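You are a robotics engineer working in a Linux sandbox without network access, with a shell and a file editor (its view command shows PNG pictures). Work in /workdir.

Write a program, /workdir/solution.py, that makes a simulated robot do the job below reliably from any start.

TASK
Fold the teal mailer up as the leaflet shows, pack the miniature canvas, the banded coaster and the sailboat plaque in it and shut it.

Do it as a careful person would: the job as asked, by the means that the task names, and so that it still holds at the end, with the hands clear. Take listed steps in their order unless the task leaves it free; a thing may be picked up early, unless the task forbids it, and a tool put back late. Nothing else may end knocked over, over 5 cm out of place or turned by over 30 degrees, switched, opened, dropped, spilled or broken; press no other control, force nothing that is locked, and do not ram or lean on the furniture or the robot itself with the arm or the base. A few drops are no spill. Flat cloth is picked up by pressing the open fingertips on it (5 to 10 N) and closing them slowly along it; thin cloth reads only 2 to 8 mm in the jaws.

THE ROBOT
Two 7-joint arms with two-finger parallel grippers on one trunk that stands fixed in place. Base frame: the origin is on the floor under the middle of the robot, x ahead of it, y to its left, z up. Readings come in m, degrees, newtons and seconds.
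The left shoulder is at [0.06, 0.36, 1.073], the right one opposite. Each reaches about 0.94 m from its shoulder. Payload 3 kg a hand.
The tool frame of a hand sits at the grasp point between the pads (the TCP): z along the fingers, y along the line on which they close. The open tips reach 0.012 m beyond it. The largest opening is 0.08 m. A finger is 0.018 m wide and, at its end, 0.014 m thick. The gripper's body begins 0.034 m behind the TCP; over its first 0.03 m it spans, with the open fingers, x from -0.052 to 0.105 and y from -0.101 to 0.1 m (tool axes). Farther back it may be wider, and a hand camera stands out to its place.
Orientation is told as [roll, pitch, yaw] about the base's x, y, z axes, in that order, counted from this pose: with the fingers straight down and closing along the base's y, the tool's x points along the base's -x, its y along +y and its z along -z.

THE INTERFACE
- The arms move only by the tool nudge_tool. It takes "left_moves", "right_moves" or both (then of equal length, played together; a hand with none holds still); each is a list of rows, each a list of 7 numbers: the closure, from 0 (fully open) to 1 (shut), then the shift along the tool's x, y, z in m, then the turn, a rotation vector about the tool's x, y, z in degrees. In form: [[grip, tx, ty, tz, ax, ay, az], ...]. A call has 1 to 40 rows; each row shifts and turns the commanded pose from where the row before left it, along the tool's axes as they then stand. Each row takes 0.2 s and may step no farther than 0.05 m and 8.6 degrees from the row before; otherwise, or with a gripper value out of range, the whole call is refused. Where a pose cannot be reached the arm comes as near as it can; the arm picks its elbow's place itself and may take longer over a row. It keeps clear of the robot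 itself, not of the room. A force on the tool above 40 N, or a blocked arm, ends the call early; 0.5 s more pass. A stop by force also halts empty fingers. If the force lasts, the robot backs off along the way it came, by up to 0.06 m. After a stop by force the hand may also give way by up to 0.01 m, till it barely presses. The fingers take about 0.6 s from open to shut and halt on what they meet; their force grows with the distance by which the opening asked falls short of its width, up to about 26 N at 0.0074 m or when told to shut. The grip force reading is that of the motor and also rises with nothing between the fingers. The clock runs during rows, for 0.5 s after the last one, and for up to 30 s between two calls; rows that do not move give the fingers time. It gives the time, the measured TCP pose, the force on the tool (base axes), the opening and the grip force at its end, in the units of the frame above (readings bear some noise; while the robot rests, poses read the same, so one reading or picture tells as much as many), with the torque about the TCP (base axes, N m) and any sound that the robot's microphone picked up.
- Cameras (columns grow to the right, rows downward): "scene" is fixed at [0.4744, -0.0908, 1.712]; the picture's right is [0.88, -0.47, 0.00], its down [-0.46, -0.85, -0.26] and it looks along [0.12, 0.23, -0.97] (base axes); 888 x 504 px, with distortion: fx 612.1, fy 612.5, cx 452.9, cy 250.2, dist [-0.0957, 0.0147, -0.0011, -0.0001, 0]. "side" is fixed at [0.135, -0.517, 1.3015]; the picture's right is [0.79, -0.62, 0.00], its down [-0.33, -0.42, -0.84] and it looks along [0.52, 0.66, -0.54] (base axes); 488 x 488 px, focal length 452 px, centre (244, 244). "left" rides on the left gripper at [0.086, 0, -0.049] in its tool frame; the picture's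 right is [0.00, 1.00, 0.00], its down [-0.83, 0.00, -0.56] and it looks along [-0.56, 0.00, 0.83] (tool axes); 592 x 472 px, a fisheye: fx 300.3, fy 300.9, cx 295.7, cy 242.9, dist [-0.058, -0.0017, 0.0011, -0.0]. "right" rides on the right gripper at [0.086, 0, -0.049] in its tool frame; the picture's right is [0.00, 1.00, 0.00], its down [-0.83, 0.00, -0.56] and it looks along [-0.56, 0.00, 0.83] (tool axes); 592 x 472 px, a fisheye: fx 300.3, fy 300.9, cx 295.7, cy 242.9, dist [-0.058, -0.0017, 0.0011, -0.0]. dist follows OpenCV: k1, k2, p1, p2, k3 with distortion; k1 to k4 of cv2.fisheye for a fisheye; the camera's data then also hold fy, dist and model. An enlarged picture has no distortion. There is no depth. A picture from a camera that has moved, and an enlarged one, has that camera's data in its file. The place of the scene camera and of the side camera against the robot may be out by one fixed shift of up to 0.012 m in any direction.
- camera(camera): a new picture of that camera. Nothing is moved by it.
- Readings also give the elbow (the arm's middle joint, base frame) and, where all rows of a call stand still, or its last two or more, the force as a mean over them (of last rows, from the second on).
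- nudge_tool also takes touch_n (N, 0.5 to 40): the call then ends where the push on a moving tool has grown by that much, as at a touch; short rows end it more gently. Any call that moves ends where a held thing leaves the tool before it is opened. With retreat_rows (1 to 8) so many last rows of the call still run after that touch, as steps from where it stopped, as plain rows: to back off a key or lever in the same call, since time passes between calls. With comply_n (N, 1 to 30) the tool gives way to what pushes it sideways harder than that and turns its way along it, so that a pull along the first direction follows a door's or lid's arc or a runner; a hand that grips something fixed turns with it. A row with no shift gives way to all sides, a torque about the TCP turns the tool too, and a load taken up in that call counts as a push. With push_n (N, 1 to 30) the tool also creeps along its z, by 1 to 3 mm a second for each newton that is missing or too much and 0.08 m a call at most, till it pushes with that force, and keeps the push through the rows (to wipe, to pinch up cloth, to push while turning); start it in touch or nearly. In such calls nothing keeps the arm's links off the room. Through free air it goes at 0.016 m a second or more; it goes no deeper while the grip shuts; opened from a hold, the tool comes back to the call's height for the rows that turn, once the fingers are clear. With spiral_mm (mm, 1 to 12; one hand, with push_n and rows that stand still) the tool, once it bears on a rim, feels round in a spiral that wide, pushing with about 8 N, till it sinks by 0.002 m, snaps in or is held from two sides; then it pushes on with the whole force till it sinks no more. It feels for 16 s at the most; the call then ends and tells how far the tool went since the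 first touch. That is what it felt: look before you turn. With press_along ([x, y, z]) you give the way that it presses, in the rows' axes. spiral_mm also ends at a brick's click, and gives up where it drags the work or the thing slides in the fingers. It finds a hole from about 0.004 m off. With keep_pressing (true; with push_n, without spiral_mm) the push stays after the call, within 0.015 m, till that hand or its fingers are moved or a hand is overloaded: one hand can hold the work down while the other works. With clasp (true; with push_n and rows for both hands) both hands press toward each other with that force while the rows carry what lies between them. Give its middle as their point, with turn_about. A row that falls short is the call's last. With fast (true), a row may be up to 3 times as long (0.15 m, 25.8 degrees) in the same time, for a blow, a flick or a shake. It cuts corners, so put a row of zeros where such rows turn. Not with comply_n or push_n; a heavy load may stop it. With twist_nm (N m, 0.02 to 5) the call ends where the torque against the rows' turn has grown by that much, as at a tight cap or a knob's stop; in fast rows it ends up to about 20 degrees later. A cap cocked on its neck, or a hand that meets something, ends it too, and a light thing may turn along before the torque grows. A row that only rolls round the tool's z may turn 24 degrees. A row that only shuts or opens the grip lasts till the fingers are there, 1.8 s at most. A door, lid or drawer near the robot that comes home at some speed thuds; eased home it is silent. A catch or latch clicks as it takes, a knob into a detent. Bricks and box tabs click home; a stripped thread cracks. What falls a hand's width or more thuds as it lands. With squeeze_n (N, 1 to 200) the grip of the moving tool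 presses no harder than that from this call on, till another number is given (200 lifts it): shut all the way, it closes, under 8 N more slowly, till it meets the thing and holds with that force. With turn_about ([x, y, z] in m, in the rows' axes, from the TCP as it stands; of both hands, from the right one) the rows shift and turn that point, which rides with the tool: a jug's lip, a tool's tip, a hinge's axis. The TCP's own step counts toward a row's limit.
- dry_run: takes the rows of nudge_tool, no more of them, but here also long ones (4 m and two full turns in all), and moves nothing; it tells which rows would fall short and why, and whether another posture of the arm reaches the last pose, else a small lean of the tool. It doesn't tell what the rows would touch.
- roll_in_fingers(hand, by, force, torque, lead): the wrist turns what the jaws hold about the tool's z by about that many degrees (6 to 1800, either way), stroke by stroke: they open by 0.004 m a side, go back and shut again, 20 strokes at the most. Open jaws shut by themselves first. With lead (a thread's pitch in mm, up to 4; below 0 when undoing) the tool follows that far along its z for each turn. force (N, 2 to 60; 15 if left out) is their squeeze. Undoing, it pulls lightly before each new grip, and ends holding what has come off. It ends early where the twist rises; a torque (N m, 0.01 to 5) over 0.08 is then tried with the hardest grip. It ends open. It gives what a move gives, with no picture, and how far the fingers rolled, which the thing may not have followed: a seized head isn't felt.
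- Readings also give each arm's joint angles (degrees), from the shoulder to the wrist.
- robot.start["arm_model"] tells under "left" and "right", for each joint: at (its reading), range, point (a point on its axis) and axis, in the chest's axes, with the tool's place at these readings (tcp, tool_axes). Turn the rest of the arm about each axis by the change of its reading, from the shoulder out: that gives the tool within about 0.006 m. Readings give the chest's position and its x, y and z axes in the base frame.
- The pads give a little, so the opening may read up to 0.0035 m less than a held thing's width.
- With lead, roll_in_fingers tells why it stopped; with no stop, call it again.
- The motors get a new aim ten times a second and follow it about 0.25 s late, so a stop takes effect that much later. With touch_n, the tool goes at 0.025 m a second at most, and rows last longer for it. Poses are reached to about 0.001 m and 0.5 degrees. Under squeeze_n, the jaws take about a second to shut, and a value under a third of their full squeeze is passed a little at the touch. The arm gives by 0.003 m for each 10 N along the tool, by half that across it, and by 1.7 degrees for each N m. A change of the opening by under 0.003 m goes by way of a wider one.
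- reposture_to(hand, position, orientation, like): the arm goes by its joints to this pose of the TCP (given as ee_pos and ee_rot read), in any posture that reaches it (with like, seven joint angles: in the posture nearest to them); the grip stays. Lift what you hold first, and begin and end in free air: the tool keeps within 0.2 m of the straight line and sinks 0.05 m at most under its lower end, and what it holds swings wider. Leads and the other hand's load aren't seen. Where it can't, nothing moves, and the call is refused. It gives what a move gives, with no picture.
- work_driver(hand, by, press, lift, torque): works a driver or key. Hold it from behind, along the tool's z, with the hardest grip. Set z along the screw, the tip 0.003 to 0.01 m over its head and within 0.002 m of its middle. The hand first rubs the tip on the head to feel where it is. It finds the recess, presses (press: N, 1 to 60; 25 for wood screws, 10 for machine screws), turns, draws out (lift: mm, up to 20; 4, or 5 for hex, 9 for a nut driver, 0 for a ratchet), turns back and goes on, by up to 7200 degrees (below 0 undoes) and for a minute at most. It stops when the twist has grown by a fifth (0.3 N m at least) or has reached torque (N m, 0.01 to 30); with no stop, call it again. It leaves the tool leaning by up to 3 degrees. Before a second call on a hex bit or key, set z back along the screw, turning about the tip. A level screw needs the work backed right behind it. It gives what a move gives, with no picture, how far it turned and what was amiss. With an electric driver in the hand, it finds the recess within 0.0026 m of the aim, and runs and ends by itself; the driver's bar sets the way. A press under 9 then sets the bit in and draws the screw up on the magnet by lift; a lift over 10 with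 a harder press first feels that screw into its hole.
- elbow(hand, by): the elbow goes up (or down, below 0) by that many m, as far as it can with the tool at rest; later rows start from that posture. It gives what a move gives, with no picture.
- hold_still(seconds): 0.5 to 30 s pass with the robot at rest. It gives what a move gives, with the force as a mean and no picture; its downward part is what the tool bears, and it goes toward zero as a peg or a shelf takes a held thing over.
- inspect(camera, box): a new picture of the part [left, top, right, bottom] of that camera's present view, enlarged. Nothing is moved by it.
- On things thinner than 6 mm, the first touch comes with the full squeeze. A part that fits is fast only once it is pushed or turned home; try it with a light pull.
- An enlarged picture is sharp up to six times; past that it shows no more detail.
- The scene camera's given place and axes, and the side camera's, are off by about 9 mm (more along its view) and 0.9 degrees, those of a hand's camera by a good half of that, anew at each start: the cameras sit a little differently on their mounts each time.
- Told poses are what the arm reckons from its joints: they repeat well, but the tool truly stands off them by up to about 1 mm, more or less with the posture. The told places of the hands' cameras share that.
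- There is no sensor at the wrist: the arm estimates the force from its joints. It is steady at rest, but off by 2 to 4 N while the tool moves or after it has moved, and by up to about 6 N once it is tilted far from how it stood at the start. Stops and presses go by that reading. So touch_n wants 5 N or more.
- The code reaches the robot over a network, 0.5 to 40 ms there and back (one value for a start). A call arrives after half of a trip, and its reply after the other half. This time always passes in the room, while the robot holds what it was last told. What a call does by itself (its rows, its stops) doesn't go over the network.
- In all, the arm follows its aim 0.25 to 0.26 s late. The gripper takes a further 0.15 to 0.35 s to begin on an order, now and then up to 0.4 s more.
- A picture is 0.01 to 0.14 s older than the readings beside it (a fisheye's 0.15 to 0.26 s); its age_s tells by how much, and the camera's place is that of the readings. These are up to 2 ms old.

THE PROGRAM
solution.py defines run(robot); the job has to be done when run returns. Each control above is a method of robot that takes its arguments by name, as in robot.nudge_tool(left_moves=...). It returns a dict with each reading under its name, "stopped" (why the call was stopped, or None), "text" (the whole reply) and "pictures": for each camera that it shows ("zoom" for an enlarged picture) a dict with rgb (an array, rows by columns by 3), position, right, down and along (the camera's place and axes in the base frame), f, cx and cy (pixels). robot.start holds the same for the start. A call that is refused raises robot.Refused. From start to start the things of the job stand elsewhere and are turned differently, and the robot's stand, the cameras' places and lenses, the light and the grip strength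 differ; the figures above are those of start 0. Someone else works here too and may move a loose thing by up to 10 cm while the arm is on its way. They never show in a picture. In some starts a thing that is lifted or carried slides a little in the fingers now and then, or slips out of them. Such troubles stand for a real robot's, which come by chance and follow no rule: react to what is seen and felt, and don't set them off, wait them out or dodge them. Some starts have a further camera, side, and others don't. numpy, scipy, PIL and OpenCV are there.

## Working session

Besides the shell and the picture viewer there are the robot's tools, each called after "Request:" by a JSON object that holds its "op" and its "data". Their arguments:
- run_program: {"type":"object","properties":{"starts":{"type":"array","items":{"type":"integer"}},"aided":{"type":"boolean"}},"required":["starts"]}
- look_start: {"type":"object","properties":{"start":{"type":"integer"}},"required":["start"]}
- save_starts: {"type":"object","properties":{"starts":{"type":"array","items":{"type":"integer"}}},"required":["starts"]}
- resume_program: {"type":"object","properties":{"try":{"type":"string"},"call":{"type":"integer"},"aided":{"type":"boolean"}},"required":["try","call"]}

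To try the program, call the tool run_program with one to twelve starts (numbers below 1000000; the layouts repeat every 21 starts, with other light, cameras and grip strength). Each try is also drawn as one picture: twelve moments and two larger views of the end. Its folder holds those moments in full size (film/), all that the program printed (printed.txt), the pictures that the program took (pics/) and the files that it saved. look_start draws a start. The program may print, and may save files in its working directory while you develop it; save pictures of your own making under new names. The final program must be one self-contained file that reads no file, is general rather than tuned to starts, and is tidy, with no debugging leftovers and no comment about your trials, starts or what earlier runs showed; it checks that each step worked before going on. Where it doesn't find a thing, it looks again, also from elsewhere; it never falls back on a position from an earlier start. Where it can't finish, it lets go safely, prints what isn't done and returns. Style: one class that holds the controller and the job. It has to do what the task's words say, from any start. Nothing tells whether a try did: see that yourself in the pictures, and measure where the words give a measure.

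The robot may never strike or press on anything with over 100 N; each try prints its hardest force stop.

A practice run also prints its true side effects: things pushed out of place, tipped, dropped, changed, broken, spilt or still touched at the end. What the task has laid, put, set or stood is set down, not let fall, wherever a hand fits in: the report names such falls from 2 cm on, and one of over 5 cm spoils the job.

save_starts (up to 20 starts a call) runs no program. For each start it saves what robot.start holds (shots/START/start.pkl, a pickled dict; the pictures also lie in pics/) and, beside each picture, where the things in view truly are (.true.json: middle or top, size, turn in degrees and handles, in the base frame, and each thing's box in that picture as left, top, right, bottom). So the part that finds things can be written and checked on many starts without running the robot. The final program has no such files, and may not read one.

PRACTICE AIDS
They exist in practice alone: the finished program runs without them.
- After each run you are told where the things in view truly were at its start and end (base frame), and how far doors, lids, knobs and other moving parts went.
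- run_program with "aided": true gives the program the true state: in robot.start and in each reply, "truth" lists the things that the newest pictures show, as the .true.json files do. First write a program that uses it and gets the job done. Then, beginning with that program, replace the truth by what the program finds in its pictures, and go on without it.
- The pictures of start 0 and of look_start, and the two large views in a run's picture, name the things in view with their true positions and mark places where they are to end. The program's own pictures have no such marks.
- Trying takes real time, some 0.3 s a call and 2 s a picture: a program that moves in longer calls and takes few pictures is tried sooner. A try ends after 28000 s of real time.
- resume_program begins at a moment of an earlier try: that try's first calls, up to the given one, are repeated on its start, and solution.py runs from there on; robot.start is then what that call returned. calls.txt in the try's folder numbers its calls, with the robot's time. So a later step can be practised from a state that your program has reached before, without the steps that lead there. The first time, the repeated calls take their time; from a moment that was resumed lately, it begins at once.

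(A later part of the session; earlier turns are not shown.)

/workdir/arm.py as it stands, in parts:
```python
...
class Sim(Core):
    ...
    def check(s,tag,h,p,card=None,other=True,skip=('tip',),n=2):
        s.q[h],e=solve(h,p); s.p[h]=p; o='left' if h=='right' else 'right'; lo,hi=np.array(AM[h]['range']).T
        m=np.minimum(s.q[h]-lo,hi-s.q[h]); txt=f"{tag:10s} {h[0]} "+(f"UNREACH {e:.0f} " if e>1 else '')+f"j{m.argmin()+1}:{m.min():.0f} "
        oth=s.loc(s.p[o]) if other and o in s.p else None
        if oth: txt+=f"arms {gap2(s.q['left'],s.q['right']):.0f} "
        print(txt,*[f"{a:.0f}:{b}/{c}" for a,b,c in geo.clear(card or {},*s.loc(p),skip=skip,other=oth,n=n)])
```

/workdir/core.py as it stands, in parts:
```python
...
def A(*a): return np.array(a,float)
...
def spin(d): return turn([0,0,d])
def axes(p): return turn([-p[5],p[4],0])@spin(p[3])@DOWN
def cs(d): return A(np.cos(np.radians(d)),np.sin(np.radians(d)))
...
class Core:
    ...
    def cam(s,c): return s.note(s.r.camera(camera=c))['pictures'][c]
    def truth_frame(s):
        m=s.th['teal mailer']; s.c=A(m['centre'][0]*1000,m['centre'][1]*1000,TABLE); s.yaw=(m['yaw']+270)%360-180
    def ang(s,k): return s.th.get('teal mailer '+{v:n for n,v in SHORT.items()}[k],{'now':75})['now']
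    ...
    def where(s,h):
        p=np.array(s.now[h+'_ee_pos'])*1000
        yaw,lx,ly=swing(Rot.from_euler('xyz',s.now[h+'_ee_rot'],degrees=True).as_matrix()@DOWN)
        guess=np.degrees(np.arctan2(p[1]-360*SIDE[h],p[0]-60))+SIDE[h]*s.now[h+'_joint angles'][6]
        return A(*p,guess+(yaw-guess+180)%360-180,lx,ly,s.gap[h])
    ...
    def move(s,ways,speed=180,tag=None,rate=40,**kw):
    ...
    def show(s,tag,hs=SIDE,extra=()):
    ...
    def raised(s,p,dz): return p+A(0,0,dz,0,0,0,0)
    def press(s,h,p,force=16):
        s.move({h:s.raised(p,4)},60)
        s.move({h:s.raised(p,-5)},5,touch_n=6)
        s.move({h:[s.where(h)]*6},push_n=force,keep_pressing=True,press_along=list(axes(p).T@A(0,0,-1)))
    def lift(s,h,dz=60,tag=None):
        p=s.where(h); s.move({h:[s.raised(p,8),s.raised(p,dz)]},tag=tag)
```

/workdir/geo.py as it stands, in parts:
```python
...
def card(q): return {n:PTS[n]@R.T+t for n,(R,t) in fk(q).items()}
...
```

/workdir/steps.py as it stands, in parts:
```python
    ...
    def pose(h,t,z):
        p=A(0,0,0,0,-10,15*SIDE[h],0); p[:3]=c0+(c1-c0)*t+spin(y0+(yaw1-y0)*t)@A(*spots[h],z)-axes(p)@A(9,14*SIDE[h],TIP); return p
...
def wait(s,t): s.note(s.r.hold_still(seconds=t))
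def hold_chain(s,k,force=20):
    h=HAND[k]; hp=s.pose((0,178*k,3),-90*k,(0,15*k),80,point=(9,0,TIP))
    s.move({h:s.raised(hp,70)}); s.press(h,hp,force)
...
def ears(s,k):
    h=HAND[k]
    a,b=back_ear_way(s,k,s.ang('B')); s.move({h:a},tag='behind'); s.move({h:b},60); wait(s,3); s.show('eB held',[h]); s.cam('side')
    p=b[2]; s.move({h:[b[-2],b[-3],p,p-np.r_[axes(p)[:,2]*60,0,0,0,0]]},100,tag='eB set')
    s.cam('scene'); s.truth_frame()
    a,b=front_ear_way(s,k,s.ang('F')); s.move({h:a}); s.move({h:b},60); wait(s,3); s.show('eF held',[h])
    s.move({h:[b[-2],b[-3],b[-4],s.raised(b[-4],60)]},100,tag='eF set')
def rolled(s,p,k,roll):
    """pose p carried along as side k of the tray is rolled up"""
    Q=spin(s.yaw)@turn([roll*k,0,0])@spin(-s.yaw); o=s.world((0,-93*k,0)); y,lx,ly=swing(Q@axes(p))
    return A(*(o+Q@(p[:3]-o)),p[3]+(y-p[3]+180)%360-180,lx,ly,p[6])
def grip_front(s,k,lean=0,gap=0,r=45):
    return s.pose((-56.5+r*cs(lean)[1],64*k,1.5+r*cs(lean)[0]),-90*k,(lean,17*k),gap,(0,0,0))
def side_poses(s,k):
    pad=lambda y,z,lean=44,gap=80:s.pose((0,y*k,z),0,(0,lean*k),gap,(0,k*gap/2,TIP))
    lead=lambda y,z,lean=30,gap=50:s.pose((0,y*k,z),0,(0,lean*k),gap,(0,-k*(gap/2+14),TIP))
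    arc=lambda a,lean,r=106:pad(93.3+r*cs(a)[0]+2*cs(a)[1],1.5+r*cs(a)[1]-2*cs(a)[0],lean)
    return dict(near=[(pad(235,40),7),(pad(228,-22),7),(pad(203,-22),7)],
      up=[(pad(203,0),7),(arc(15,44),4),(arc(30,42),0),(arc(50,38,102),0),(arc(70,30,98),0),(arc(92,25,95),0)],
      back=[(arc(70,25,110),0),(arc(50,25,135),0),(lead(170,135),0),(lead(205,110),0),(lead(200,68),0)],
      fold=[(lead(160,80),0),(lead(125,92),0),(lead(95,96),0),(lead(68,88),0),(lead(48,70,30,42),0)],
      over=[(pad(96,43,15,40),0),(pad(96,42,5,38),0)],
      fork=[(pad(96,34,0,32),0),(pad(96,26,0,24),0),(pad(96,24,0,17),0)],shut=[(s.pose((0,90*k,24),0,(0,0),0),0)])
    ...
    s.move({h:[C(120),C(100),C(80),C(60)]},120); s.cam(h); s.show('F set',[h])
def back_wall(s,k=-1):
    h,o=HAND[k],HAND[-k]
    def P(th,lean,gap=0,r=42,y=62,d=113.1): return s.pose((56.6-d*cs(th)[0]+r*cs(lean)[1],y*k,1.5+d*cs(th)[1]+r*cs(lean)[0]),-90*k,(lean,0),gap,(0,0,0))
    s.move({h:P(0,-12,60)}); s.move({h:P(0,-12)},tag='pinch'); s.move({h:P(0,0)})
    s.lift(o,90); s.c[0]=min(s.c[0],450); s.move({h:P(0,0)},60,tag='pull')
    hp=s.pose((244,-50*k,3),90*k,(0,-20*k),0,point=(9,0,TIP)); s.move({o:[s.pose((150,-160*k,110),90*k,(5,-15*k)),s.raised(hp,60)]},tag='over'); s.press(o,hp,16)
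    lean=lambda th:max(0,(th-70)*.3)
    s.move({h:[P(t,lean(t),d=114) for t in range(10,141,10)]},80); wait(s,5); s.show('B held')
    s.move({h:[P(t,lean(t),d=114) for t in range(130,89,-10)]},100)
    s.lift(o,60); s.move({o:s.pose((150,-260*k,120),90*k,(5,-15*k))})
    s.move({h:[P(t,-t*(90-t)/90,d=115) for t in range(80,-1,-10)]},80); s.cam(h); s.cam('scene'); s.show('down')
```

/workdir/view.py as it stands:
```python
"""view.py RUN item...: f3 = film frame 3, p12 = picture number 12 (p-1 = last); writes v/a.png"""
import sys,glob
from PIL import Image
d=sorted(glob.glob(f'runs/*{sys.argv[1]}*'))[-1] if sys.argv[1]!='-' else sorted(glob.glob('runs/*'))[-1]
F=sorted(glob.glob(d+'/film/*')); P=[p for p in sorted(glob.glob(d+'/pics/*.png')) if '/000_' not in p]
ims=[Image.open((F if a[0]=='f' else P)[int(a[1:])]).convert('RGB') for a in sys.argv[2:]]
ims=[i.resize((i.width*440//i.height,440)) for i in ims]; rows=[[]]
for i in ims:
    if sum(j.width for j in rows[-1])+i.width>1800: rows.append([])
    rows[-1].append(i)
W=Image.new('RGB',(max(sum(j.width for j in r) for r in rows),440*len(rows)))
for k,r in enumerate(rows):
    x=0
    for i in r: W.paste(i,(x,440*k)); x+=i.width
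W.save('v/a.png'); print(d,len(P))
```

```bash
cd /workdir; python - <<'E'
t=open('steps.py').read()
a=t.index('def back_wall')
t=t[:a]+'''def back_wall(s,k=-1):
    h,o=HAND[k],HAND[-k]
    def P(th,lean,gap=0,r=44,y=62,d=113.1): return s.pose((56.6-d*cs(th)[0]+r*cs(lean)[1],y*k,1.5+d*cs(th)[1]+r*cs(lean)[0]),-90*k,(lean,14*k),gap,(0,0,0))
    s.move({h:P(0,-12,60)}); s.move({h:P(0,-12)},tag='pinch'); s.move({h:P(0,0)})
    s.lift(o,90); s.c[0]=min(s.c[0],470); s.move({h:P(0,0)},60,tag='pull')
    hp=s.pose((196,-98*k,3),180*k,(8,-12*k),0,point=(9,14*k,TIP)); s.move({o:[s.pose((170,-130*k,100),135*k,(5,-15*k)),s.raised(hp,60)]},tag='over'); s.press(o,hp,16)
    lean=lambda th:max(0,(th-70)*.3)
    s.move({h:[P(t,lean(t),d=114) for t in range(10,141,10)]},80); wait(s,5); s.cam(h); s.cam(o); s.show('B held')
    s.move({h:[P(t,lean(t),d=114) for t in range(130,89,-10)]},100)
    s.move({o:[s.raised(s.where(o),10),s.pose((215,-140*k,70),180*k,(8,-12*k)),s.pose((190,-330*k,200),130*k,(0,-10*k))]})
    s.move({h:[P(t,-t*(90-t)/90,d=115) for t in range(80,-1,-10)]},80); s.cam(h); s.cam('scene'); s.show('down')
'''
open('steps.py','w').write(t)
E
cat > solution.py <<'E'
import sys; sys.path.insert(0,'/workdir')
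from steps import *
@guarded
def run(s):
    s.cam('scene'); s.cam('right'); s.truth_frame(); back_wall(s)
E
```

```text
(no output)
```

Request:
{"op": "resume_program", "data": {"try": "050_start11", "call": 17, "aided": true}}

```text
start 11: the program ran to its end; ended at 64 s after 20 calls; force stops 0; side effects: mailer front is still touched; picture: runs/052_start11/film.png
truly, at the start (base frame, m): teal mailer middle [0.391, 0.138, 0.741], turned -91.0 degrees; miniature canvas middle [0.67, -0.128, 0.748], turned -156.0 degrees; teal mailer inside top [0.395, 0.138, 0.743], turned -91.0 degrees; banded coaster middle [0.64, -0.042, 0.748], turned 84.0 degrees; sailboat plaque middle [0.455, -0.146, 0.749], turned 91.0 degrees; teal mailer left back ear middle [0.478, 0.251, 0.741], turned to 0.0 degrees (shut 90.0, open 0.0); teal mailer left lid wing middle [0.564, 0.238, 0.741], turned to 0.0 degrees (shut 90.0, open 0.0); teal mailer left wall top middle [0.394, 0.293, 0.741], turned to 0.0 degrees (shut 90.0, open 0.0); teal mailer left outer wall middle [0.394, 0.261, 0.741], turned to -0.0 degrees (shut 90.0, open 0.0); teal mailer left inner wall middle [0.395, 0.325, 0.741], turned to 0.0 degrees (shut 90.0, open 0.0); teal mailer back wall middle [0.476, 0.136, 0.741], turned to -0.0 degrees (shut 90.0, open 0.0); teal mailer lid middle [0.56, 0.134, 0.741], turned to -0.0 degrees (shut 90.0, open 0.0); holed disc middle [0.535, 0.459, 0.75], turned -90.0 degrees; teal mailer tuck flap middle [0.64, 0.132, 0.741], turned to -0.0 degrees (shut 90.0, open 0.0); top knob middle [0.37, 0.464, 0.76], turned -90.0 degrees; teal mailer left front ear middle [0.309, 0.255, 0.741], turned to -0.0 degrees (shut 90.0, open 0.0)
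truly, at the end (base frame, m): teal mailer middle [0.382, 0.136, 0.741], turned -89.0 degrees; miniature canvas middle [0.67, -0.128, 0.748], turned -156.0 degrees; teal mailer inside top [0.386, 0.136, 0.743], turned -89.0 degrees; banded coaster middle [0.64, -0.042, 0.748], turned 84.0 degrees; sailboat plaque middle [0.455, -0.146, 0.749], turned 91.0 degrees; teal mailer right front ear middle [0.327, 0.02, 0.769], turned to -0.4 degrees (shut 90.0, open 0.0); teal mailer front wall middle [0.325, 0.135, 0.77], turned to 89.1 degrees (shut 90.0, open 0.0); teal mailer right outer wall middle [0.384, 0.013, 0.742], turned to 0.7 degrees (shut 90.0, open 0.0); teal mailer right wall top middle [0.385, -0.019, 0.742], turned to -0.0 degrees (shut 90.0, open 0.0); teal mailer right back ear middle [0.452, 0.022, 0.767], turned to 0.2 degrees (shut 90.0, open 0.0); teal mailer back wall middle [0.45, 0.137, 0.768], turned to 65.4 degrees (shut 90.0, open 0.0); teal mailer right inner wall middle [0.386, -0.051, 0.743], turned to -0.0 degrees (shut 90.0, open 0.0); teal mailer right lid wing middle [0.486, 0.035, 0.846], turned to 0.3 degrees (shut 90.0, open 0.0); teal mailer left front ear middle [0.322, 0.249, 0.769], turned to -1.0 degrees (shut 90.0, open 0.0); teal mailer lid middle [0.484, 0.138, 0.845], turned to 1.6 degrees (shut 90.0, open 0.0); teal mailer left outer wall middle [0.379, 0.258, 0.742], turned to 0.3 degrees (shut 90.0, open 0.0)
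truly, parts that move: teal mailer left back ear turns from 90 (shut) to 0 (open) degrees: 0 at the start, -0.2 to 0.1 on the way, 0.1 at the end; teal mailer left lid wing turns from 90 (shut) to 0 (open) degrees: 0 at the start, 0 to 0.1 on the way, -0 at the end; teal mailer left wall top turns from 90 (shut) to 0 (open) degrees: 0 at the start, 0 to 0 on the way, -0 at the end; teal mailer left outer wall turns from 90 (shut) to 0 (open) degrees: -0 at the start, -1.3 to 0.3 on the way, 0.3 at the end; teal mailer left inner wall turns from 90 (shut) to 0 (open) degrees: 0 at the start, 0 to 0 on the way, -0 at the end; teal mailer back wall turns from 90 (shut) to 0 (open) degrees: -0 at the start, -0 to 87.6 on the way, 65.4 at the end; teal mailer lid turns from 90 (shut) to 0 (open) degrees: -0 at the start, -0.1 to 1.6 on the way, 1.6 at the end; teal mailer tuck flap turns from 90 (shut) to 0 (open) degrees: -0 at the start, -0 to 0.2 on the way, 0.2 at the end
[31] pinch |R [-63 -59 33] F[-1 1 1] op2.8 q[ 48 28 1 134 -80 0 38] | F=78 M[-1, 0, 1] 0/0
[34] pull |R [-57 -59 34] F[-2 1 5] op2.8 q[ 16 32 32 137 -48 8 -1] | F=90 M[0, 0, 2] 0/0
[37] over |L [188 84 67] F[-1 1 1] op0.0 q[ -1 25 13 127 14 35 -180] | M[0, 0, 2] 0/0
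[54] B held |L [191 86 5] F[ 2 2 15] op0.0 q[ 0 34 12 124 14 28 -181] |R [157 -59 110] F[-1 -2 13] op2.8 q[ -6 54 53 94 -20 58 -43] | F=-25 M[103, -1, 41] 1/136
[64] down |L [190 329 191] F[-2 0 0] op0.0 q[ -14 7 -1 130 14 47 -153] |R [-59 -59 34] F[-2 -2 18] op2.8 q[ 10 35 37 136 -59 11 6] | F=89 B=65 lid=2 M[-2, 0, 1] 0/0
```

```bash
cd /workdir
cat >> steps.py <<'E'
def ear_grip(s,k,theta,a=90,gap=0,out=0,lean=18,side=10):
    u=A(cs(theta)[0],0,cs(theta)[1]); n=A(-cs(theta)[1],0,cs(theta)[0])
    at=A(56.6,90*k,1.5)+43*u+31*(cs(a)[0]*A(0,k,0)+cs(a)[1]*n)
    return s.pose(at,(a-90)*k,(90-theta-lean,side*k),gap,(0,0,out))
def recrease(s,k=-1):
    h=HAND[k]
    def P(lean,gap=0,r=44): return s.pose((-56.5+r*cs(lean)[1],62*k,2.5+r*cs(lean)[0]),-90*k,(lean,14*k),gap,(0,0,0))
    s.c[0]=460 if s.c[0]<400 else 540; s.c[1]=140; s.yaw=0
    s.move({h:[s.raised(s.where(h),4),s.raised(P(0),3),P(0)]},80); hold_chain(s,-k,16)
    C=lambda t,r=48:s.pose((-56.5-r*cs(t)[0]-1.5*cs(t)[1],45*k,1.5+r*cs(t)[1]-1.5*cs(t)[0]),-90*k,(-22,8*k),50,(0,-25*k,TIP))
    s.move({h:[P(-20),P(-20,50)]}); s.cam(h); s.show('open',[h])
    s.move({h:[C(60,52)]+[C(t) for t in (75,90,105,120,135,146,151)]},60); wait(s,5); s.cam(h); s.show('F held',[h])
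    s.move({h:[C(130),C(110),C(90),C(70),s.raised(C(70),60)]},120); s.cam(h); s.show('F set',[h])
E
cat > t.py <<'E'
from arm import *
from steps import *
for cx in (460,540):
  s=Sim((cx,140),0); card=dict(F=85,B=65,eLF=68,eLB=68,eRF=68,eRB=68)
  s.check('near','left',ear_grip(s,1,65,68,40,40),card,n=3)
  s.check('open','left',ear_grip(s,1,65,68,40),card,n=3)
  card['B']=90; s.check('90','left',ear_grip(s,1,90,75),card,n=3); print(s.q['left'])
  W=side_poses(s,-1)
  for n in ('up','fold','over','fork'):
    s.check(n,'right',W[n][-1][0],dict(F=85,B=90),n=3)
E
python t.py
```

```text
near       l j4:34  2:small/wL 19:body/wL 24:neck+/wL
open       l j4:35  -7:small/wL 12:body/wL 13:wrist/wL
90         l j6:14  -6:small/wL 1:neck+/eLB 8:neck-/eLB
[ -8.7  25.1  24.7 155.3  13.5 -18.8 -16.5]
up         r j4:47 arms 98  3:small/lid 13:body/other bulge 18:tip+/other body
fold       r j6:44 arms 92  3:small/wR 10:wrist/wR 24:bulge/wR
over       r j4:52 arms 80  -10:body/other body 3:small/lid 5:body/other bulge
fork       r j4:54 arms 78  -11:body/other body 3:small/lid 5:wrist/wR
near       l j4:50  2:small/wL 19:body/wL 24:neck+/wL
open       l j4:50  -7:small/wL 12:body/wL 13:wrist/wL
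90         l j6:23  -6:small/wL 1:neck+/eLB 8:neck-/eLB
[ -4.1  29.1  18.1 141.7  13.5  -9.5 -18.4]
up         r j6:56 arms 98  3:small/lid 13:body/other bulge 18:tip+/other body
fold       r j6:49 arms 96  3:small/wR 10:wrist/wR 24:bulge/wR
over       r j2:61 arms 68  -10:body/other body 3:small/lid 5:body/other bulge
fork       r j2:59 arms 65  -11:body/other body 3:small/lid 5:wrist/wR
```

```bash
cd /workdir
cat > solution.py <<'E'
import sys; sys.path.insert(0,'/workdir')
from steps import *
@guarded
def run(s):
    s.cam('scene'); s.cam('right'); s.truth_frame(); recrease(s)
    s.cam('scene'); s.truth_frame(); ears(s,-1); s.cam('right')
    s.lift(L,80); s.move({R:s.pose((0,-178,90),45,(0,-15),80)}); s.cam('scene'); s.truth_frame(); hold_chain(s,-1,16); ears(s,1); s.cam('left'); s.lift(R,100); s.cam('scene'); s.show('end')
E
cat runs/052_start11/calls.txt | tail -3
```

```text
35 63.7 s nudge_tool
36 63.7 s camera
37 63.7 s camera
```

Request:
{"op": "resume_program", "data": {"try": "052_start11", "call": 37, "aided": true}}

```text
start 11: the program ran to its end; ended at 140 s after 46 calls; force stops 0; side effects: none; picture: runs/053_start11/film.png
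truly, at the start (base frame, m): teal mailer middle [0.391, 0.138, 0.741], turned -91.0 degrees; miniature canvas middle [0.67, -0.128, 0.748], turned -156.0 degrees; teal mailer inside top [0.395, 0.138, 0.743], turned -91.0 degrees; banded coaster middle [0.64, -0.042, 0.748], turned 84.0 degrees; sailboat plaque middle [0.455, -0.146, 0.749], turned 91.0 degrees; teal mailer left back ear middle [0.478, 0.251, 0.741], turned to 0.0 degrees (shut 90.0, open 0.0); teal mailer left lid wing middle [0.564, 0.238, 0.741], turned to 0.0 degrees (shut 90.0, open 0.0); teal mailer left wall top middle [0.394, 0.293, 0.741], turned to 0.0 degrees (shut 90.0, open 0.0); teal mailer left outer wall middle [0.394, 0.261, 0.741], turned to -0.0 degrees (shut 90.0, open 0.0); teal mailer left inner wall middle [0.395, 0.325, 0.741], turned to 0.0 degrees (shut 90.0, open 0.0); teal mailer back wall middle [0.476, 0.136, 0.741], turned to -0.0 degrees (shut 90.0, open 0.0); teal mailer lid middle [0.56, 0.134, 0.741], turned to -0.0 degrees (shut 90.0, open 0.0); holed disc middle [0.535, 0.459, 0.75], turned -90.0 degrees; teal mailer tuck flap middle [0.64, 0.132, 0.741], turned to -0.0 degrees (shut 90.0, open 0.0); top knob middle [0.37, 0.464, 0.76], turned -90.0 degrees; teal mailer left front ear middle [0.309, 0.255, 0.741], turned to -0.0 degrees (shut 90.0, open 0.0)
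truly, at the end (base frame, m): teal mailer middle [0.478, 0.144, 0.742], turned -84.0 degrees; miniature canvas middle [0.67, -0.128, 0.748], turned -156.0 degrees; teal mailer inside top [0.482, 0.144, 0.743], turned -84.0 degrees; banded coaster middle [0.64, -0.042, 0.748], turned 84.0 degrees; sailboat plaque middle [0.455, -0.146, 0.749], turned 91.0 degrees; teal mailer left front ear middle [0.421, 0.238, 0.776], turned to 68.0 degrees (shut 90.0, open 0.0); teal mailer right inner wall middle [0.498, -0.042, 0.742], turned to 0.4 degrees (shut 90.0, open 0.0); teal mailer right wall top middle [0.494, -0.01, 0.742], turned to -0.4 degrees (shut 90.0, open 0.0); teal mailer right back ear middle [0.535, 0.049, 0.776], turned to 65.8 degrees (shut 90.0, open 0.0); teal mailer right front ear middle [0.442, 0.04, 0.776], turned to 67.4 degrees (shut 90.0, open 0.0); teal mailer left outer wall middle [0.465, 0.266, 0.742], turned to 0.1 degrees (shut 90.0, open 0.0); teal mailer right outer wall middle [0.491, 0.022, 0.742], turned to 0.0 degrees (shut 90.0, open 0.0); teal mailer left wall top middle [0.462, 0.298, 0.742], turned to -0.4 degrees (shut 90.0, open 0.0); teal mailer right lid wing middle [0.587, 0.052, 0.847], turned to 0.3 degrees (shut 90.0, open 0.0); teal mailer left back ear middle [0.514, 0.248, 0.776], turned to 65.8 degrees (shut 90.0, open 0.0); teal mailer left inner wall middle [0.459, 0.33, 0.742], turned to 0.4 degrees (shut 90.0, open 0.0)
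truly, parts that move: teal mailer left back ear turns from 90 (shut) to 0 (open) degrees: 0 at the start, -0.2 to 118.5 on the way, 65.8 at the end; teal mailer left lid wing turns from 90 (shut) to 0 (open) degrees: 0 at the start, 0 to 0.1 on the way, -0 at the end; teal mailer left wall top turns from 90 (shut) to 0 (open) degrees: 0 at the start, -0.5 to 0 on the way, -0.4 at the end; teal mailer left outer wall turns from 90 (shut) to 0 (open) degrees: -0 at the start, -1.3 to 2.1 on the way, 0.1 at the end; teal mailer left inner wall turns from 90 (shut) to 0 (open) degrees: 0 at the start, 0 to 0.6 on the way, 0.4 at the end; teal mailer back wall turns from 90 (shut) to 0 (open) degrees: -0 at the start, -0 to 87.6 on the way, 67.9 at the end; teal mailer lid turns from 90 (shut) to 0 (open) degrees: -0 at the start, -0.1 to 1.8 on the way, 1.8 at the end; teal mailer tuck flap turns from 90 (shut) to 0 (open) degrees: -0 at the start, -0 to 0.2 on the way, 0.2 at the end
[75] open |R [-67 -59 32] F[-2 0 -1] op49.3 q[ 34 32 12 126 -97 10 48] | F=48 M[-2, 1, 2] 0/0
[84] F held |R [ 7 -45 38] F[-5 0 5] op49.3 q[ 31 36 14 118 -74 17 21] | F=126 B=66 M[18, 4, 1] 6/0
[86] F set |R [-50 -47 114] F[-1 -2 -2] op49.3 q[ 30 21 20 130 -65 20 18] | F=67 M[18, 4, 2] 6/0
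[88] behind |R [ 54 -118 26] F[-1 0 -1] op60.5 q[-12 54 42 119 -42 5 -24] | M[-1, 0, 2] 0/0
[94] eB held |R [ 22 -52 54] F[-3 0 -2] op60.5 q[ 26 37 17 121 -17 4 24] | eRB=118 lid=2 M[-1, 0, 2] 0/0
[96] eB set |R [ 13 -131 99] F[-2 1 -3] op60.5 q[-19 39 48 134 -30 0 -8] | eRB=66 M[-1, 0, 2] 0/0
[105] eF held |R [-34 -89 42] F[-2 -1 -1] op0.0 q[ 16 33 26 127 -14 16 44] | F=73 Lo=2 eRF=121 M[1, 0, 4] 0/2
[107] eF set |R [ -55 -127 93] F[ 0 0 -2] op0.0 q[ 6 22 35 137 -7 19 39] | Lo=-0 eRF=68 M[1, 0, 2] 0/0
[119] behind |L [ 53 120 26] F[-1 -1 1] op59.9 q[ -6 24 14 139 81 22 -137] | M[0, 0, 2] 0/0
[126] eB held |L [22 52 54] F[-2 0 0] op59.9 q[ 6 20 22 141 91 2 -84] | F=64 B=68 eLB=118 M[0, 0, 1] 0/0
[128] eB set |L [ 13 131 99] F[-1 -3 -1] op59.9 q[ -8 6 15 152 82 27 -114] | eLB=66 M[0, 0, 2] 0/0
[137] eF held |L [-37 90 43] F[-2 2 0] op0.0 q[ 10 14 13 155 49 10 -20] | F=73 Ro=2 eLF=122 M[0, 0, 6] 0/3
[138] eF set |L [-57 126 93] F[ 0 -1 -1] op0.0 q[ 6 -1 11 163 40 18 -15] | Ro=-0 eLF=68 M[0, 0, 2] 0/0
[140] end |L [-57 126 93] F[ 0 -1 -1] op0.0 q[ 6 -2 11 163 40 18 -15] |R [ 0 -170 97] F[-1 0 -2] op79.8 q[-22 34 53 131 -31 25 -44] | M[0, 0, 2] 0/0
```

```bash
cd /workdir; python - <<'E'
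t=open('steps.py').read()
t=t.replace("hold_chain(s,-k,16)\n    C=lambda t,r=48:s.pose((-56.5-r*cs(t)[0]-1.5*cs(t)[1],45*k,","hold_chain(s,-k,25)\n    C=lambda t,r=48:s.pose((-56.5-r*cs(t)[0]-1.5*cs(t)[1],-22*k,")
t=t.replace("s.move({h:[C(60,52)]+[C(t) for t in (75,90,105,120,135,146,151)]},60); wait(s,5)","s.move({h:[C(25,52)+A(0,0,8,0,0,0,0),C(40,52)]}); s.move({h:[C(t,54-t*.06) for t in (60,75,90,105,120,132,142)]},100); s.show('arc',[h])\n    s.move({h:[s.where(h)]*25},push_n=12,press_along=list(axes(s.where(h)).T@spin(s.yaw)@A(.5,0,-.87)))")
t=t.replace("s.move({h:[P(-20),P(-20,50)]})","s.move({h:[P(-22),P(-22,50)]})")
open('steps.py','w').write(t)
E
```

```text
(no output)
```

Request:
{"op": "resume_program", "data": {"try": "052_start11", "call": 37, "aided": true}}

```text
start 11: the program ran to its end; ended at 138 s after 47 calls; force stops 0; side effects: none; picture: runs/054_start11/film.png
truly, at the start (base frame, m): teal mailer middle [0.391, 0.138, 0.741], turned -91.0 degrees; miniature canvas middle [0.67, -0.128, 0.748], turned -156.0 degrees; teal mailer inside top [0.395, 0.138, 0.743], turned -91.0 degrees; banded coaster middle [0.64, -0.042, 0.748], turned 84.0 degrees; sailboat plaque middle [0.455, -0.146, 0.749], turned 91.0 degrees; teal mailer left back ear middle [0.478, 0.251, 0.741], turned to 0.0 degrees (shut 90.0, open 0.0); teal mailer left lid wing middle [0.564, 0.238, 0.741], turned to 0.0 degrees (shut 90.0, open 0.0); teal mailer left wall top middle [0.394, 0.293, 0.741], turned to 0.0 degrees (shut 90.0, open 0.0); teal mailer left outer wall middle [0.394, 0.261, 0.741], turned to -0.0 degrees (shut 90.0, open 0.0); teal mailer left inner wall middle [0.395, 0.325, 0.741], turned to 0.0 degrees (shut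 90.0, open 0.0); teal mailer back wall middle [0.476, 0.136, 0.741], turned to -0.0 degrees (shut 90.0, open 0.0); teal mailer lid middle [0.56, 0.134, 0.741], turned to -0.0 degrees (shut 90.0, open 0.0); holed disc middle [0.535, 0.459, 0.75], turned -90.0 degrees; teal mailer tuck flap middle [0.64, 0.132, 0.741], turned to -0.0 degrees (shut 90.0, open 0.0); top knob middle [0.37, 0.464, 0.76], turned -90.0 degrees; teal mailer left front ear middle [0.309, 0.255, 0.741], turned to -0.0 degrees (shut 90.0, open 0.0)
truly, at the end (base frame, m): teal mailer middle [0.469, 0.146, 0.742], turned -88.0 degrees; miniature canvas middle [0.67, -0.128, 0.748], turned -156.0 degrees; teal mailer inside top [0.473, 0.146, 0.743], turned -88.0 degrees; banded coaster middle [0.64, -0.042, 0.748], turned 84.0 degrees; sailboat plaque middle [0.455, -0.146, 0.749], turned 91.0 degrees; teal mailer left front ear middle [0.426, 0.243, 0.774], turned to 70.1 degrees (shut 90.0, open 0.0); teal mailer right inner wall middle [0.475, -0.04, 0.742], turned to 0.4 degrees (shut 90.0, open 0.0); teal mailer right wall top middle [0.474, -0.009, 0.742], turned to -0.4 degrees (shut 90.0, open 0.0); teal mailer right back ear middle [0.518, 0.048, 0.776], turned to 65.8 degrees (shut 90.0, open 0.0); teal mailer right front ear middle [0.433, 0.047, 0.774], turned to 71.0 degrees (shut 90.0, open 0.0); teal mailer left outer wall middle [0.465, 0.269, 0.742], turned to 0.1 degrees (shut 90.0, open 0.0); teal mailer left wall top middle [0.464, 0.301, 0.742], turned to -0.6 degrees (shut 90.0, open 0.0); teal mailer right lid wing middle [0.57, 0.046, 0.848], turned to 0.3 degrees (shut 90.0, open 0.0); teal mailer right outer wall middle [0.473, 0.024, 0.742], turned to 0.0 degrees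 (shut 90.0, open 0.0); teal mailer left back ear middle [0.511, 0.248, 0.776], turned to 64.8 degrees (shut 90.0, open 0.0); teal mailer left inner wall middle [0.463, 0.333, 0.742], turned to 0.6 degrees (shut 90.0, open 0.0)
truly, parts that move: teal mailer left back ear turns from 90 (shut) to 0 (open) degrees: 0 at the start, 0 to 116.1 on the way, 64.8 at the end; teal mailer left lid wing turns from 90 (shut) to 0 (open) degrees: 0 at the start, 0 to 0 on the way, -0 at the end; teal mailer left wall top turns from 90 (shut) to 0 (open) degrees: 0 at the start, -0.8 to 0 on the way, -0.6 at the end; teal mailer left outer wall turns from 90 (shut) to 0 (open) degrees: -0 at the start, -0.3 to 1.8 on the way, 0.1 at the end; teal mailer left inner wall turns from 90 (shut) to 0 (open) degrees: 0 at the start, 0 to 0.9 on the way, 0.6 at the end; teal mailer back wall turns from 90 (shut) to 0 (open) degrees: -0 at the start, -0 to 68.9 on the way, 68.7 at the end; teal mailer lid turns from 90 (shut) to 0 (open) degrees: -0 at the start, -0 to 1.8 on the way, 1.8 at the end; teal mailer tuck flap turns from 90 (shut) to 0 (open) degrees: -0 at the start, -0 to -0 on the way, -0 at the end
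[75] open |R [-68 -59 32] F[-2 0 -1] op49.6 q[ 35 32 12 125 -101 11 53] | F=46 M[-2, 1, 2] 0/0
[78] arc |R [-1 23 44] F[-9 -1 8] op49.8 q[ 34 41 18 109 -67 23 17] | F=138 B=66 eLF=-3 eRF=-3 lid=2 M[-1, 2, 1] 0/0
[84] F held |R [ 3 23 39] F[-8 -1 9] op49.8 q[ 34 41 18 109 -68 23 17] | F=145 eLF=-18 eRF=-18 M[-1, 2, 1] 0/0
[86] F set |R [-50 20 111] F[-3 -1 -2] op49.3 q[ 34 28 22 119 -62 26 17] | F=83 eLF=-4 eRF=-4 M[-1, 2, 2] 0/0
[88] behind |R [ 54 -119 25] F[-1 0 0] op60.5 q[ -6 48 34 125 -50 -4 -7] | M[0, 0, 2] 0/0
[94] eB held |R [ 23 -51 54] F[-3 0 -2] op60.5 q[ 33 34 10 125 -18 0 34] | eRB=118 M[0, 0, 1] 0/0
[96] eB set |R [ 13 -132 99] F[-2 0 -2] op60.5 q[-10 32 39 140 -38 -10 10] | eRB=66 M[0, 0, 2] 0/0
[105] eF held |R [-22 -90 34] F[-2 -2 -1] op0.0 q[ 17 33 26 130 -19 13 56] | F=88 Ro=-2 eRF=127 M[8, 5, 4] 3/1
[106] eF set |R [ -45 -127 91] F[-1 0 -1] op0.0 q[ 3 22 38 140 -14 16 52] | eRF=71 M[8, 5, 2] 2/0
[118] behind |L [ 54 119 26] F[-1 -1 0] op59.9 q[ -6 24 15 140 78 23 -137] | Ro=-0 M[0, 0, 2] 0/0
[124] eB held |L [22 52 54] F[-3 0 0] op59.9 q[ 5 19 22 143 90 4 -86] | F=79 B=69 eLB=116 M[0, 0, 2] 0/0
[126] eB set |L [ 12 131 99] F[-3 -2 0] op59.9 q[ -8 5 15 152 79 28 -114] | eLB=65 M[0, 0, 2] 0/0
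[135] eF held |L [-26 90 37] F[-2 1 1] op0.0 q[ 7 15 14 154 48 10 -24] | F=87 Ro=2 eLF=125 M[2, 0, 4] -1/2
[137] eF set |L [-48 126 92] F[-2 0 0] op0.0 q[ 4 -1 12 162 40 18 -19] | F=78 Ro=-0 eLF=70 M[2, 0, 2] -1/0
[138] end |L [-48 126 92] F[ 0 -1 0] op0.0 q[ 4 -1 12 162 40 18 -19] |R [ 1 -170 98] F[ 0 1 -2] op79.8 q[-26 35 57 134 -38 24 -34] | M[2, 0, 2] -1/0
```

```bash
cd /workdir
cat >> steps.py <<'E'
def ear_top(s,k,theta,a,up=0,d=41):
    u=A(cs(theta)[0],0,cs(theta)[1]); n=A(-cs(theta)[1],0,cs(theta)[0])
    at=A(56.6,90*k,1.5+up)+(54.4-(d-27)*.51)*u+d*(cs(a)[0]*A(0,k,0)+cs(a)[1]*n)
    return s.pose(at,0,(-14,24*k),0,(0,0,TIP))
def side2(s,k):
    h,o=HAND[k],HAND[-k]; W=side_poses(s,k); f=s.ang('F')-90; G=grip_front(s,-k,f)
    s.move({o:[grip_front(s,-k,f,50,110),grip_front(s,-k,f,50)],h:[s.raised(rolled(s,W['near'][0][0],k,7),20)]*2}); s.move({o:grip_front(s,-k,f)},tag='pinch')
    G=grip_front(s,-k,0); s.move({o:[G,rolled(s,G,k,7)]},60,tag='rolled')
    for n in ('near','up','back','fold','over'):
        s.move({h:[rolled(s,p,k,roll) for p,roll in W[n]],o:[rolled(s,G,k,roll) for p,roll in W[n]]},80); s.cam(h); s.show(n,[h])
E
cat > t.py <<'E'
from arm import *
from steps import *
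for cx in (460,540):
  s=Sim((cx,140),0); card=dict(F=85,B=67,eLF=68,eLB=68,eRF=68,eRB=68)
  s.check('fork','right',side_poses(s,-1)['fork'][-1][0],dict(F=85,B=90),n=3)
  s.check('near','left',ear_top(s,1,67,66,30),card,n=3)
  s.check('on','left',ear_top(s,1,67,66),card,n=3)
  card['B']=90; s.check('90','left',ear_top(s,1,90,66),card,n=3,skip=()); print(s.q['left'])
E
python t.py; tail -1 runs/054_start11/calls.txt
cat > solution.py <<'E'
import sys; sys.path.insert(0,'/workdir')
from steps import *
@guarded
def run(s):
    s.cam('scene'); s.cam('left'); s.truth_frame(); side2(s,-1)
E
```

```text
fork       r j4:54  3:small/lid 5:wrist/wR 12:cam/F
near       l j4:27 arms 83  31:body/other bulge 36:body/other body 38:small/wL
on         l j4:30 arms 82  14:neck+/eLB 17:neck-/eLB 19:body/other body
90         l j4:28 arms 85  -2:tip-/eLB -1:tip+/eLB -0:small/wL
[ 12.3  16.1   4.5 146.   99.1  17.7 -79.9]
fork       r j2:59  3:small/lid 5:wrist/wR 12:cam/F
near       l j4:39 arms 84  31:body/other bulge 36:body/other body 38:small/wL
on         l j4:41 arms 79  14:neck+/eLB 17:neck-/eLB 19:body/other body
90         l j4:39 arms 81  -2:tip-/eLB -1:tip+/eLB -0:small/wL
[  0.6  23.6  13.4 135.   80.   15.1 -65.1]
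84 137.9 s camera
```

```bash
cd /workdir; sed -i 's/return s.pose(at,0,(-14,24\*k)/return s.pose(at,0,(-20,24*k)/; s/pad=lambda y,z,lean=44,gap=80:s.pose((0,y\*k,z),0,(0,lean\*k)/pad=lambda y,z,lean=44,gap=80:s.pose((0,y*k,z),0,(-6*(lean<20),lean*k)/' steps.py
```

```text
(no output)
```

Request:
{"op": "resume_program", "data": {"try": "054_start11", "call": 84, "aided": true}}

```text
start 11: the program ran to its end; ended at 160 s after 15 calls; force stops 0; side effects: mailer front is still touched; mailer right front ear is still touched; picture: runs/055_start11/film.png
truly, at the start (base frame, m): teal mailer middle [0.391, 0.138, 0.741], turned -91.0 degrees; miniature canvas middle [0.67, -0.128, 0.748], turned -156.0 degrees; teal mailer inside top [0.395, 0.138, 0.743], turned -91.0 degrees; banded coaster middle [0.64, -0.042, 0.748], turned 84.0 degrees; sailboat plaque middle [0.455, -0.146, 0.749], turned 91.0 degrees; teal mailer left back ear middle [0.478, 0.251, 0.741], turned to 0.0 degrees (shut 90.0, open 0.0); teal mailer left lid wing middle [0.564, 0.238, 0.741], turned to 0.0 degrees (shut 90.0, open 0.0); teal mailer left wall top middle [0.394, 0.293, 0.741], turned to 0.0 degrees (shut 90.0, open 0.0); teal mailer left outer wall middle [0.394, 0.261, 0.741], turned to -0.0 degrees (shut 90.0, open 0.0); teal mailer left inner wall middle [0.395, 0.325, 0.741], turned to 0.0 degrees (shut 90.0, open 0.0); teal mailer back wall middle [0.476, 0.136, 0.741], turned to -0.0 degrees (shut 90.0, open 0.0); teal mailer lid middle [0.56, 0.134, 0.741], turned to -0.0 degrees (shut 90.0, open 0.0); holed disc middle [0.535, 0.459, 0.75], turned -90.0 degrees; teal mailer tuck flap middle [0.64, 0.132, 0.741], turned to -0.0 degrees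 (shut 90.0, open 0.0); top knob middle [0.37, 0.464, 0.76], turned -90.0 degrees; teal mailer left front ear middle [0.309, 0.255, 0.741], turned to -0.0 degrees (shut 90.0, open 0.0)
truly, at the end (base frame, m): teal mailer middle [0.467, 0.145, 0.742], turned -89.0 degrees; miniature canvas middle [0.67, -0.128, 0.748], turned -156.0 degrees; teal mailer inside top [0.471, 0.145, 0.743], turned -89.0 degrees; banded coaster middle [0.64, -0.042, 0.748], turned 84.0 degrees; sailboat plaque middle [0.451, -0.089, 0.749], turned 90.0 degrees; teal mailer left front ear middle [0.433, 0.243, 0.77], turned to 70.0 degrees (shut 90.0, open 0.0); teal mailer right front ear middle [0.437, 0.049, 0.77], turned to 77.4 degrees (shut 90.0, open 0.0); teal mailer right back ear middle [0.515, 0.046, 0.776], turned to 65.7 degrees (shut 90.0, open 0.0); teal mailer front wall middle [0.411, 0.144, 0.771], turned to 90.0 degrees (shut 90.0, open 0.0); teal mailer right outer wall middle [0.469, 0.022, 0.743], turned to 2.1 degrees (shut 90.0, open 0.0); teal mailer right wall top middle [0.47, -0.009, 0.746], turned to 28.2 degrees (shut 90.0, open 0.0); teal mailer left outer wall middle [0.465, 0.267, 0.742], turned to 0.7 degrees (shut 90.0, open 0.0); teal mailer back wall middle [0.535, 0.146, 0.769], turned to 68.4 degrees (shut 90.0, open 0.0); teal mailer left back ear middle [0.511, 0.246, 0.776], turned to 64.7 degrees (shut 90.0, open 0.0); teal mailer right inner wall middle [0.47, -0.037, 0.762], turned to -0.6 degrees (shut 90.0, open 0.0); teal mailer right lid wing middle [0.566, 0.043, 0.848], turned to 0.3 degrees (shut 90.0, open 0.0)
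truly, parts that move: teal mailer left back ear turns from 90 (shut) to 0 (open) degrees: 0 at the start, 0 to 116.1 on the way, 64.7 at the end; teal mailer left lid wing turns from 90 (shut) to 0 (open) degrees: 0 at the start, 0 to 0 on the way, -0 at the end; teal mailer left wall top turns from 90 (shut) to 0 (open) degrees: 0 at the start, -0.8 to 0.3 on the way, 0.3 at the end; teal mailer left outer wall turns from 90 (shut) to 0 (open) degrees: -0 at the start, -0.3 to 6.4 on the way, 0.7 at the end; teal mailer left inner wall turns from 90 (shut) to 0 (open) degrees: 0 at the start, 0 to 0.9 on the way, 0.6 at the end; teal mailer back wall turns from 90 (shut) to 0 (open) degrees: -0 at the start, -0 to 68.9 on the way, 68.4 at the end; teal mailer lid turns from 90 (shut) to 0 (open) degrees: -0 at the start, -0 to 1.9 on the way, 1.9 at the end; teal mailer tuck flap turns from 90 (shut) to 0 (open) degrees: -0 at the start, -0 to -0 on the way, -0 at the end
[144] pinch |L [-64 61 33] F[-3 -2 0] op2.8 q[ 27 16 3 148 137 8 -194] | F=75 B=68 eLF=70 eLB=65 eRF=71 M[3, 3, 2] 2/0
[145] rolled |L [-57 64 39] F[-2 -1 0] op2.8 q[ 7 14 16 153 80 18 -144] | F=90 Lo=6 eRB=66 M[0, 1, 14] 0/7
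[148] near |R [ 0 -172 38] F[-2 1 -2] op79.8 q[-25 48 52 139 0 -2 11] | M[0, 1, 14] 0/7
[151] up |R [ 0 -55 114] F[-2 0 0] op79.8 q[ 4 31 41 127 2 14 34] | Lo=1 Ro=3 lid=2 M[1, 0, 2] 0/0
[154] back |R [ 0 -234 48] F[-1 2 0] op49.8 q[-30 38 52 144 4 4 8] | Rt=28 M[1, 0, 2] 0/1
[158] fold |R [ 1 -78 54] F[0 1 4] op41.4 q[ 0 40 42 129 8 3 21] | eRF=78 M[-2, 0, 1] 0/0
[160] over |R [ 0 -77 43] F[ 3 -1 1] op38.4 q[ 46 32 0 123 -2 18 46] | M[-2, -1, 2] -1/0
```

```bash
cd /workdir; python view.py 055 p-5 p-4 p-3 f11
```

```text
runs/055_start11 8
```

View /workdir/v/a.png

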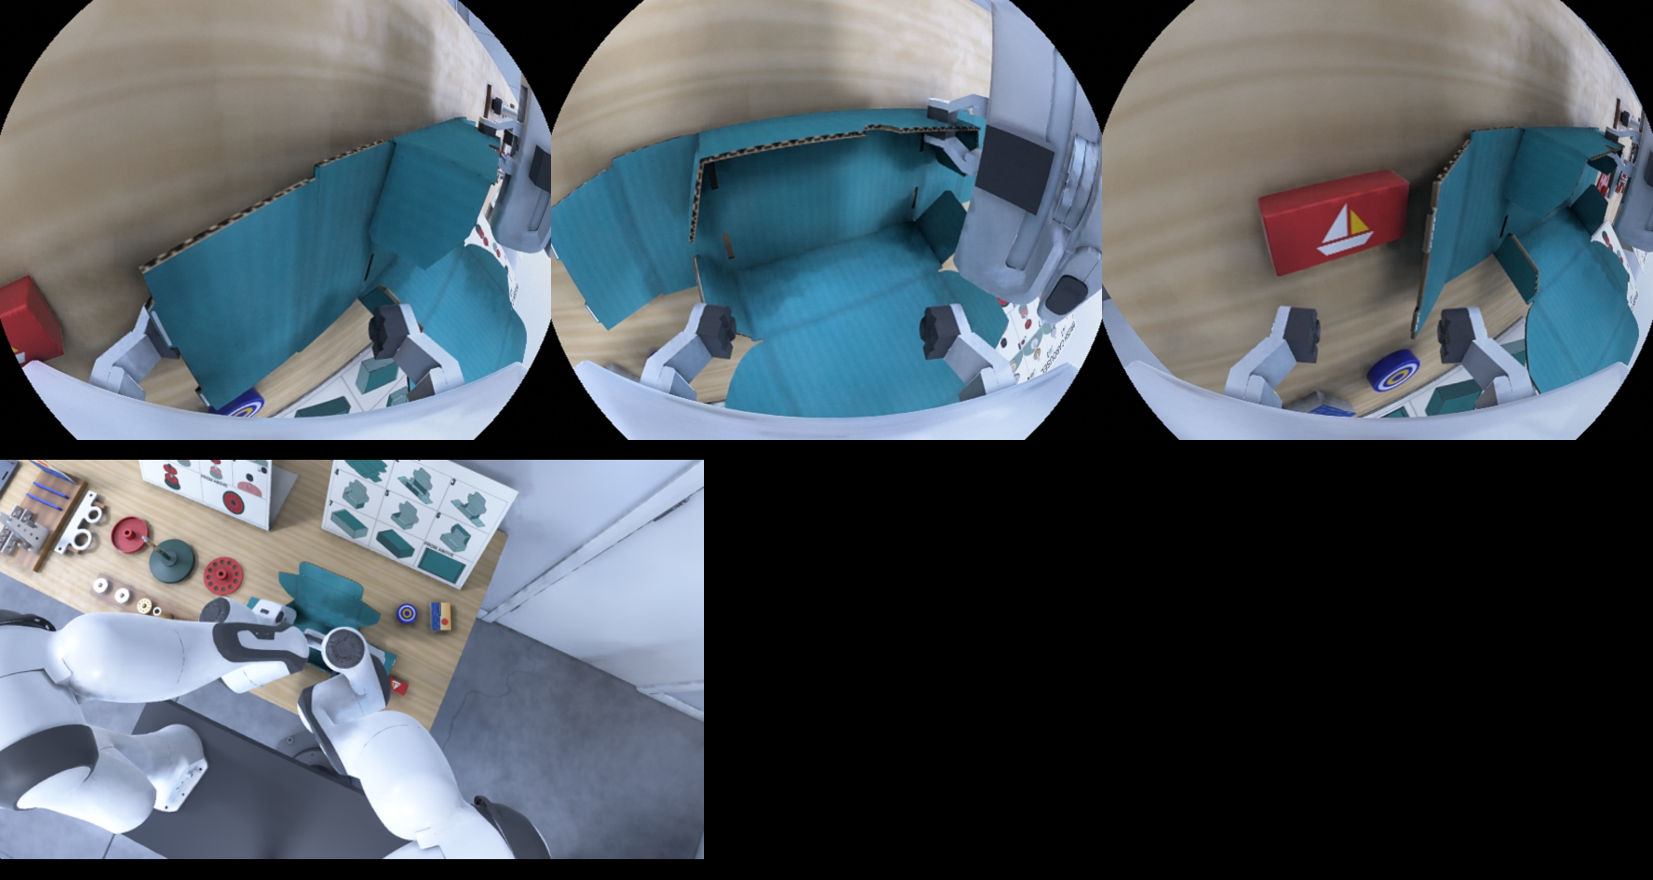

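```bash
cd /workdir; grep -n "" runs/055_start11/calls.txt | tail -16 | head -9; cat > solution.py <<'E'
import sys; sys.path.insert(0,'/workdir')
from steps import *
@guarded
def run(s):
    s.joints=False; s.c=A(469,146,TABLE); s.yaw=2; k=-1; h,o=R,L; W=side_poses(s,k); G=grip_front(s,-k,0); s.gap[o]=0
    for p,roll in W['up']:
        s.move({h:[rolled(s,p,k,roll)],o:[rolled(s,G,k,roll)]},80); s.cam(h); s.show('up',[h]); print([round(s.ang(n)) for n in ('Ro','Rt','Ri')])
E
```

```text
84:84 137.9 s camera
85:85 137.9 s camera
86:86 137.9 s camera
87:87 142.0 s nudge_tool
88:88 144.1 s nudge_tool
89:89 145.3 s nudge_tool
90:90 147.5 s nudge_tool
91:91 147.5 s camera
92:92 150.6 s nudge_tool
```

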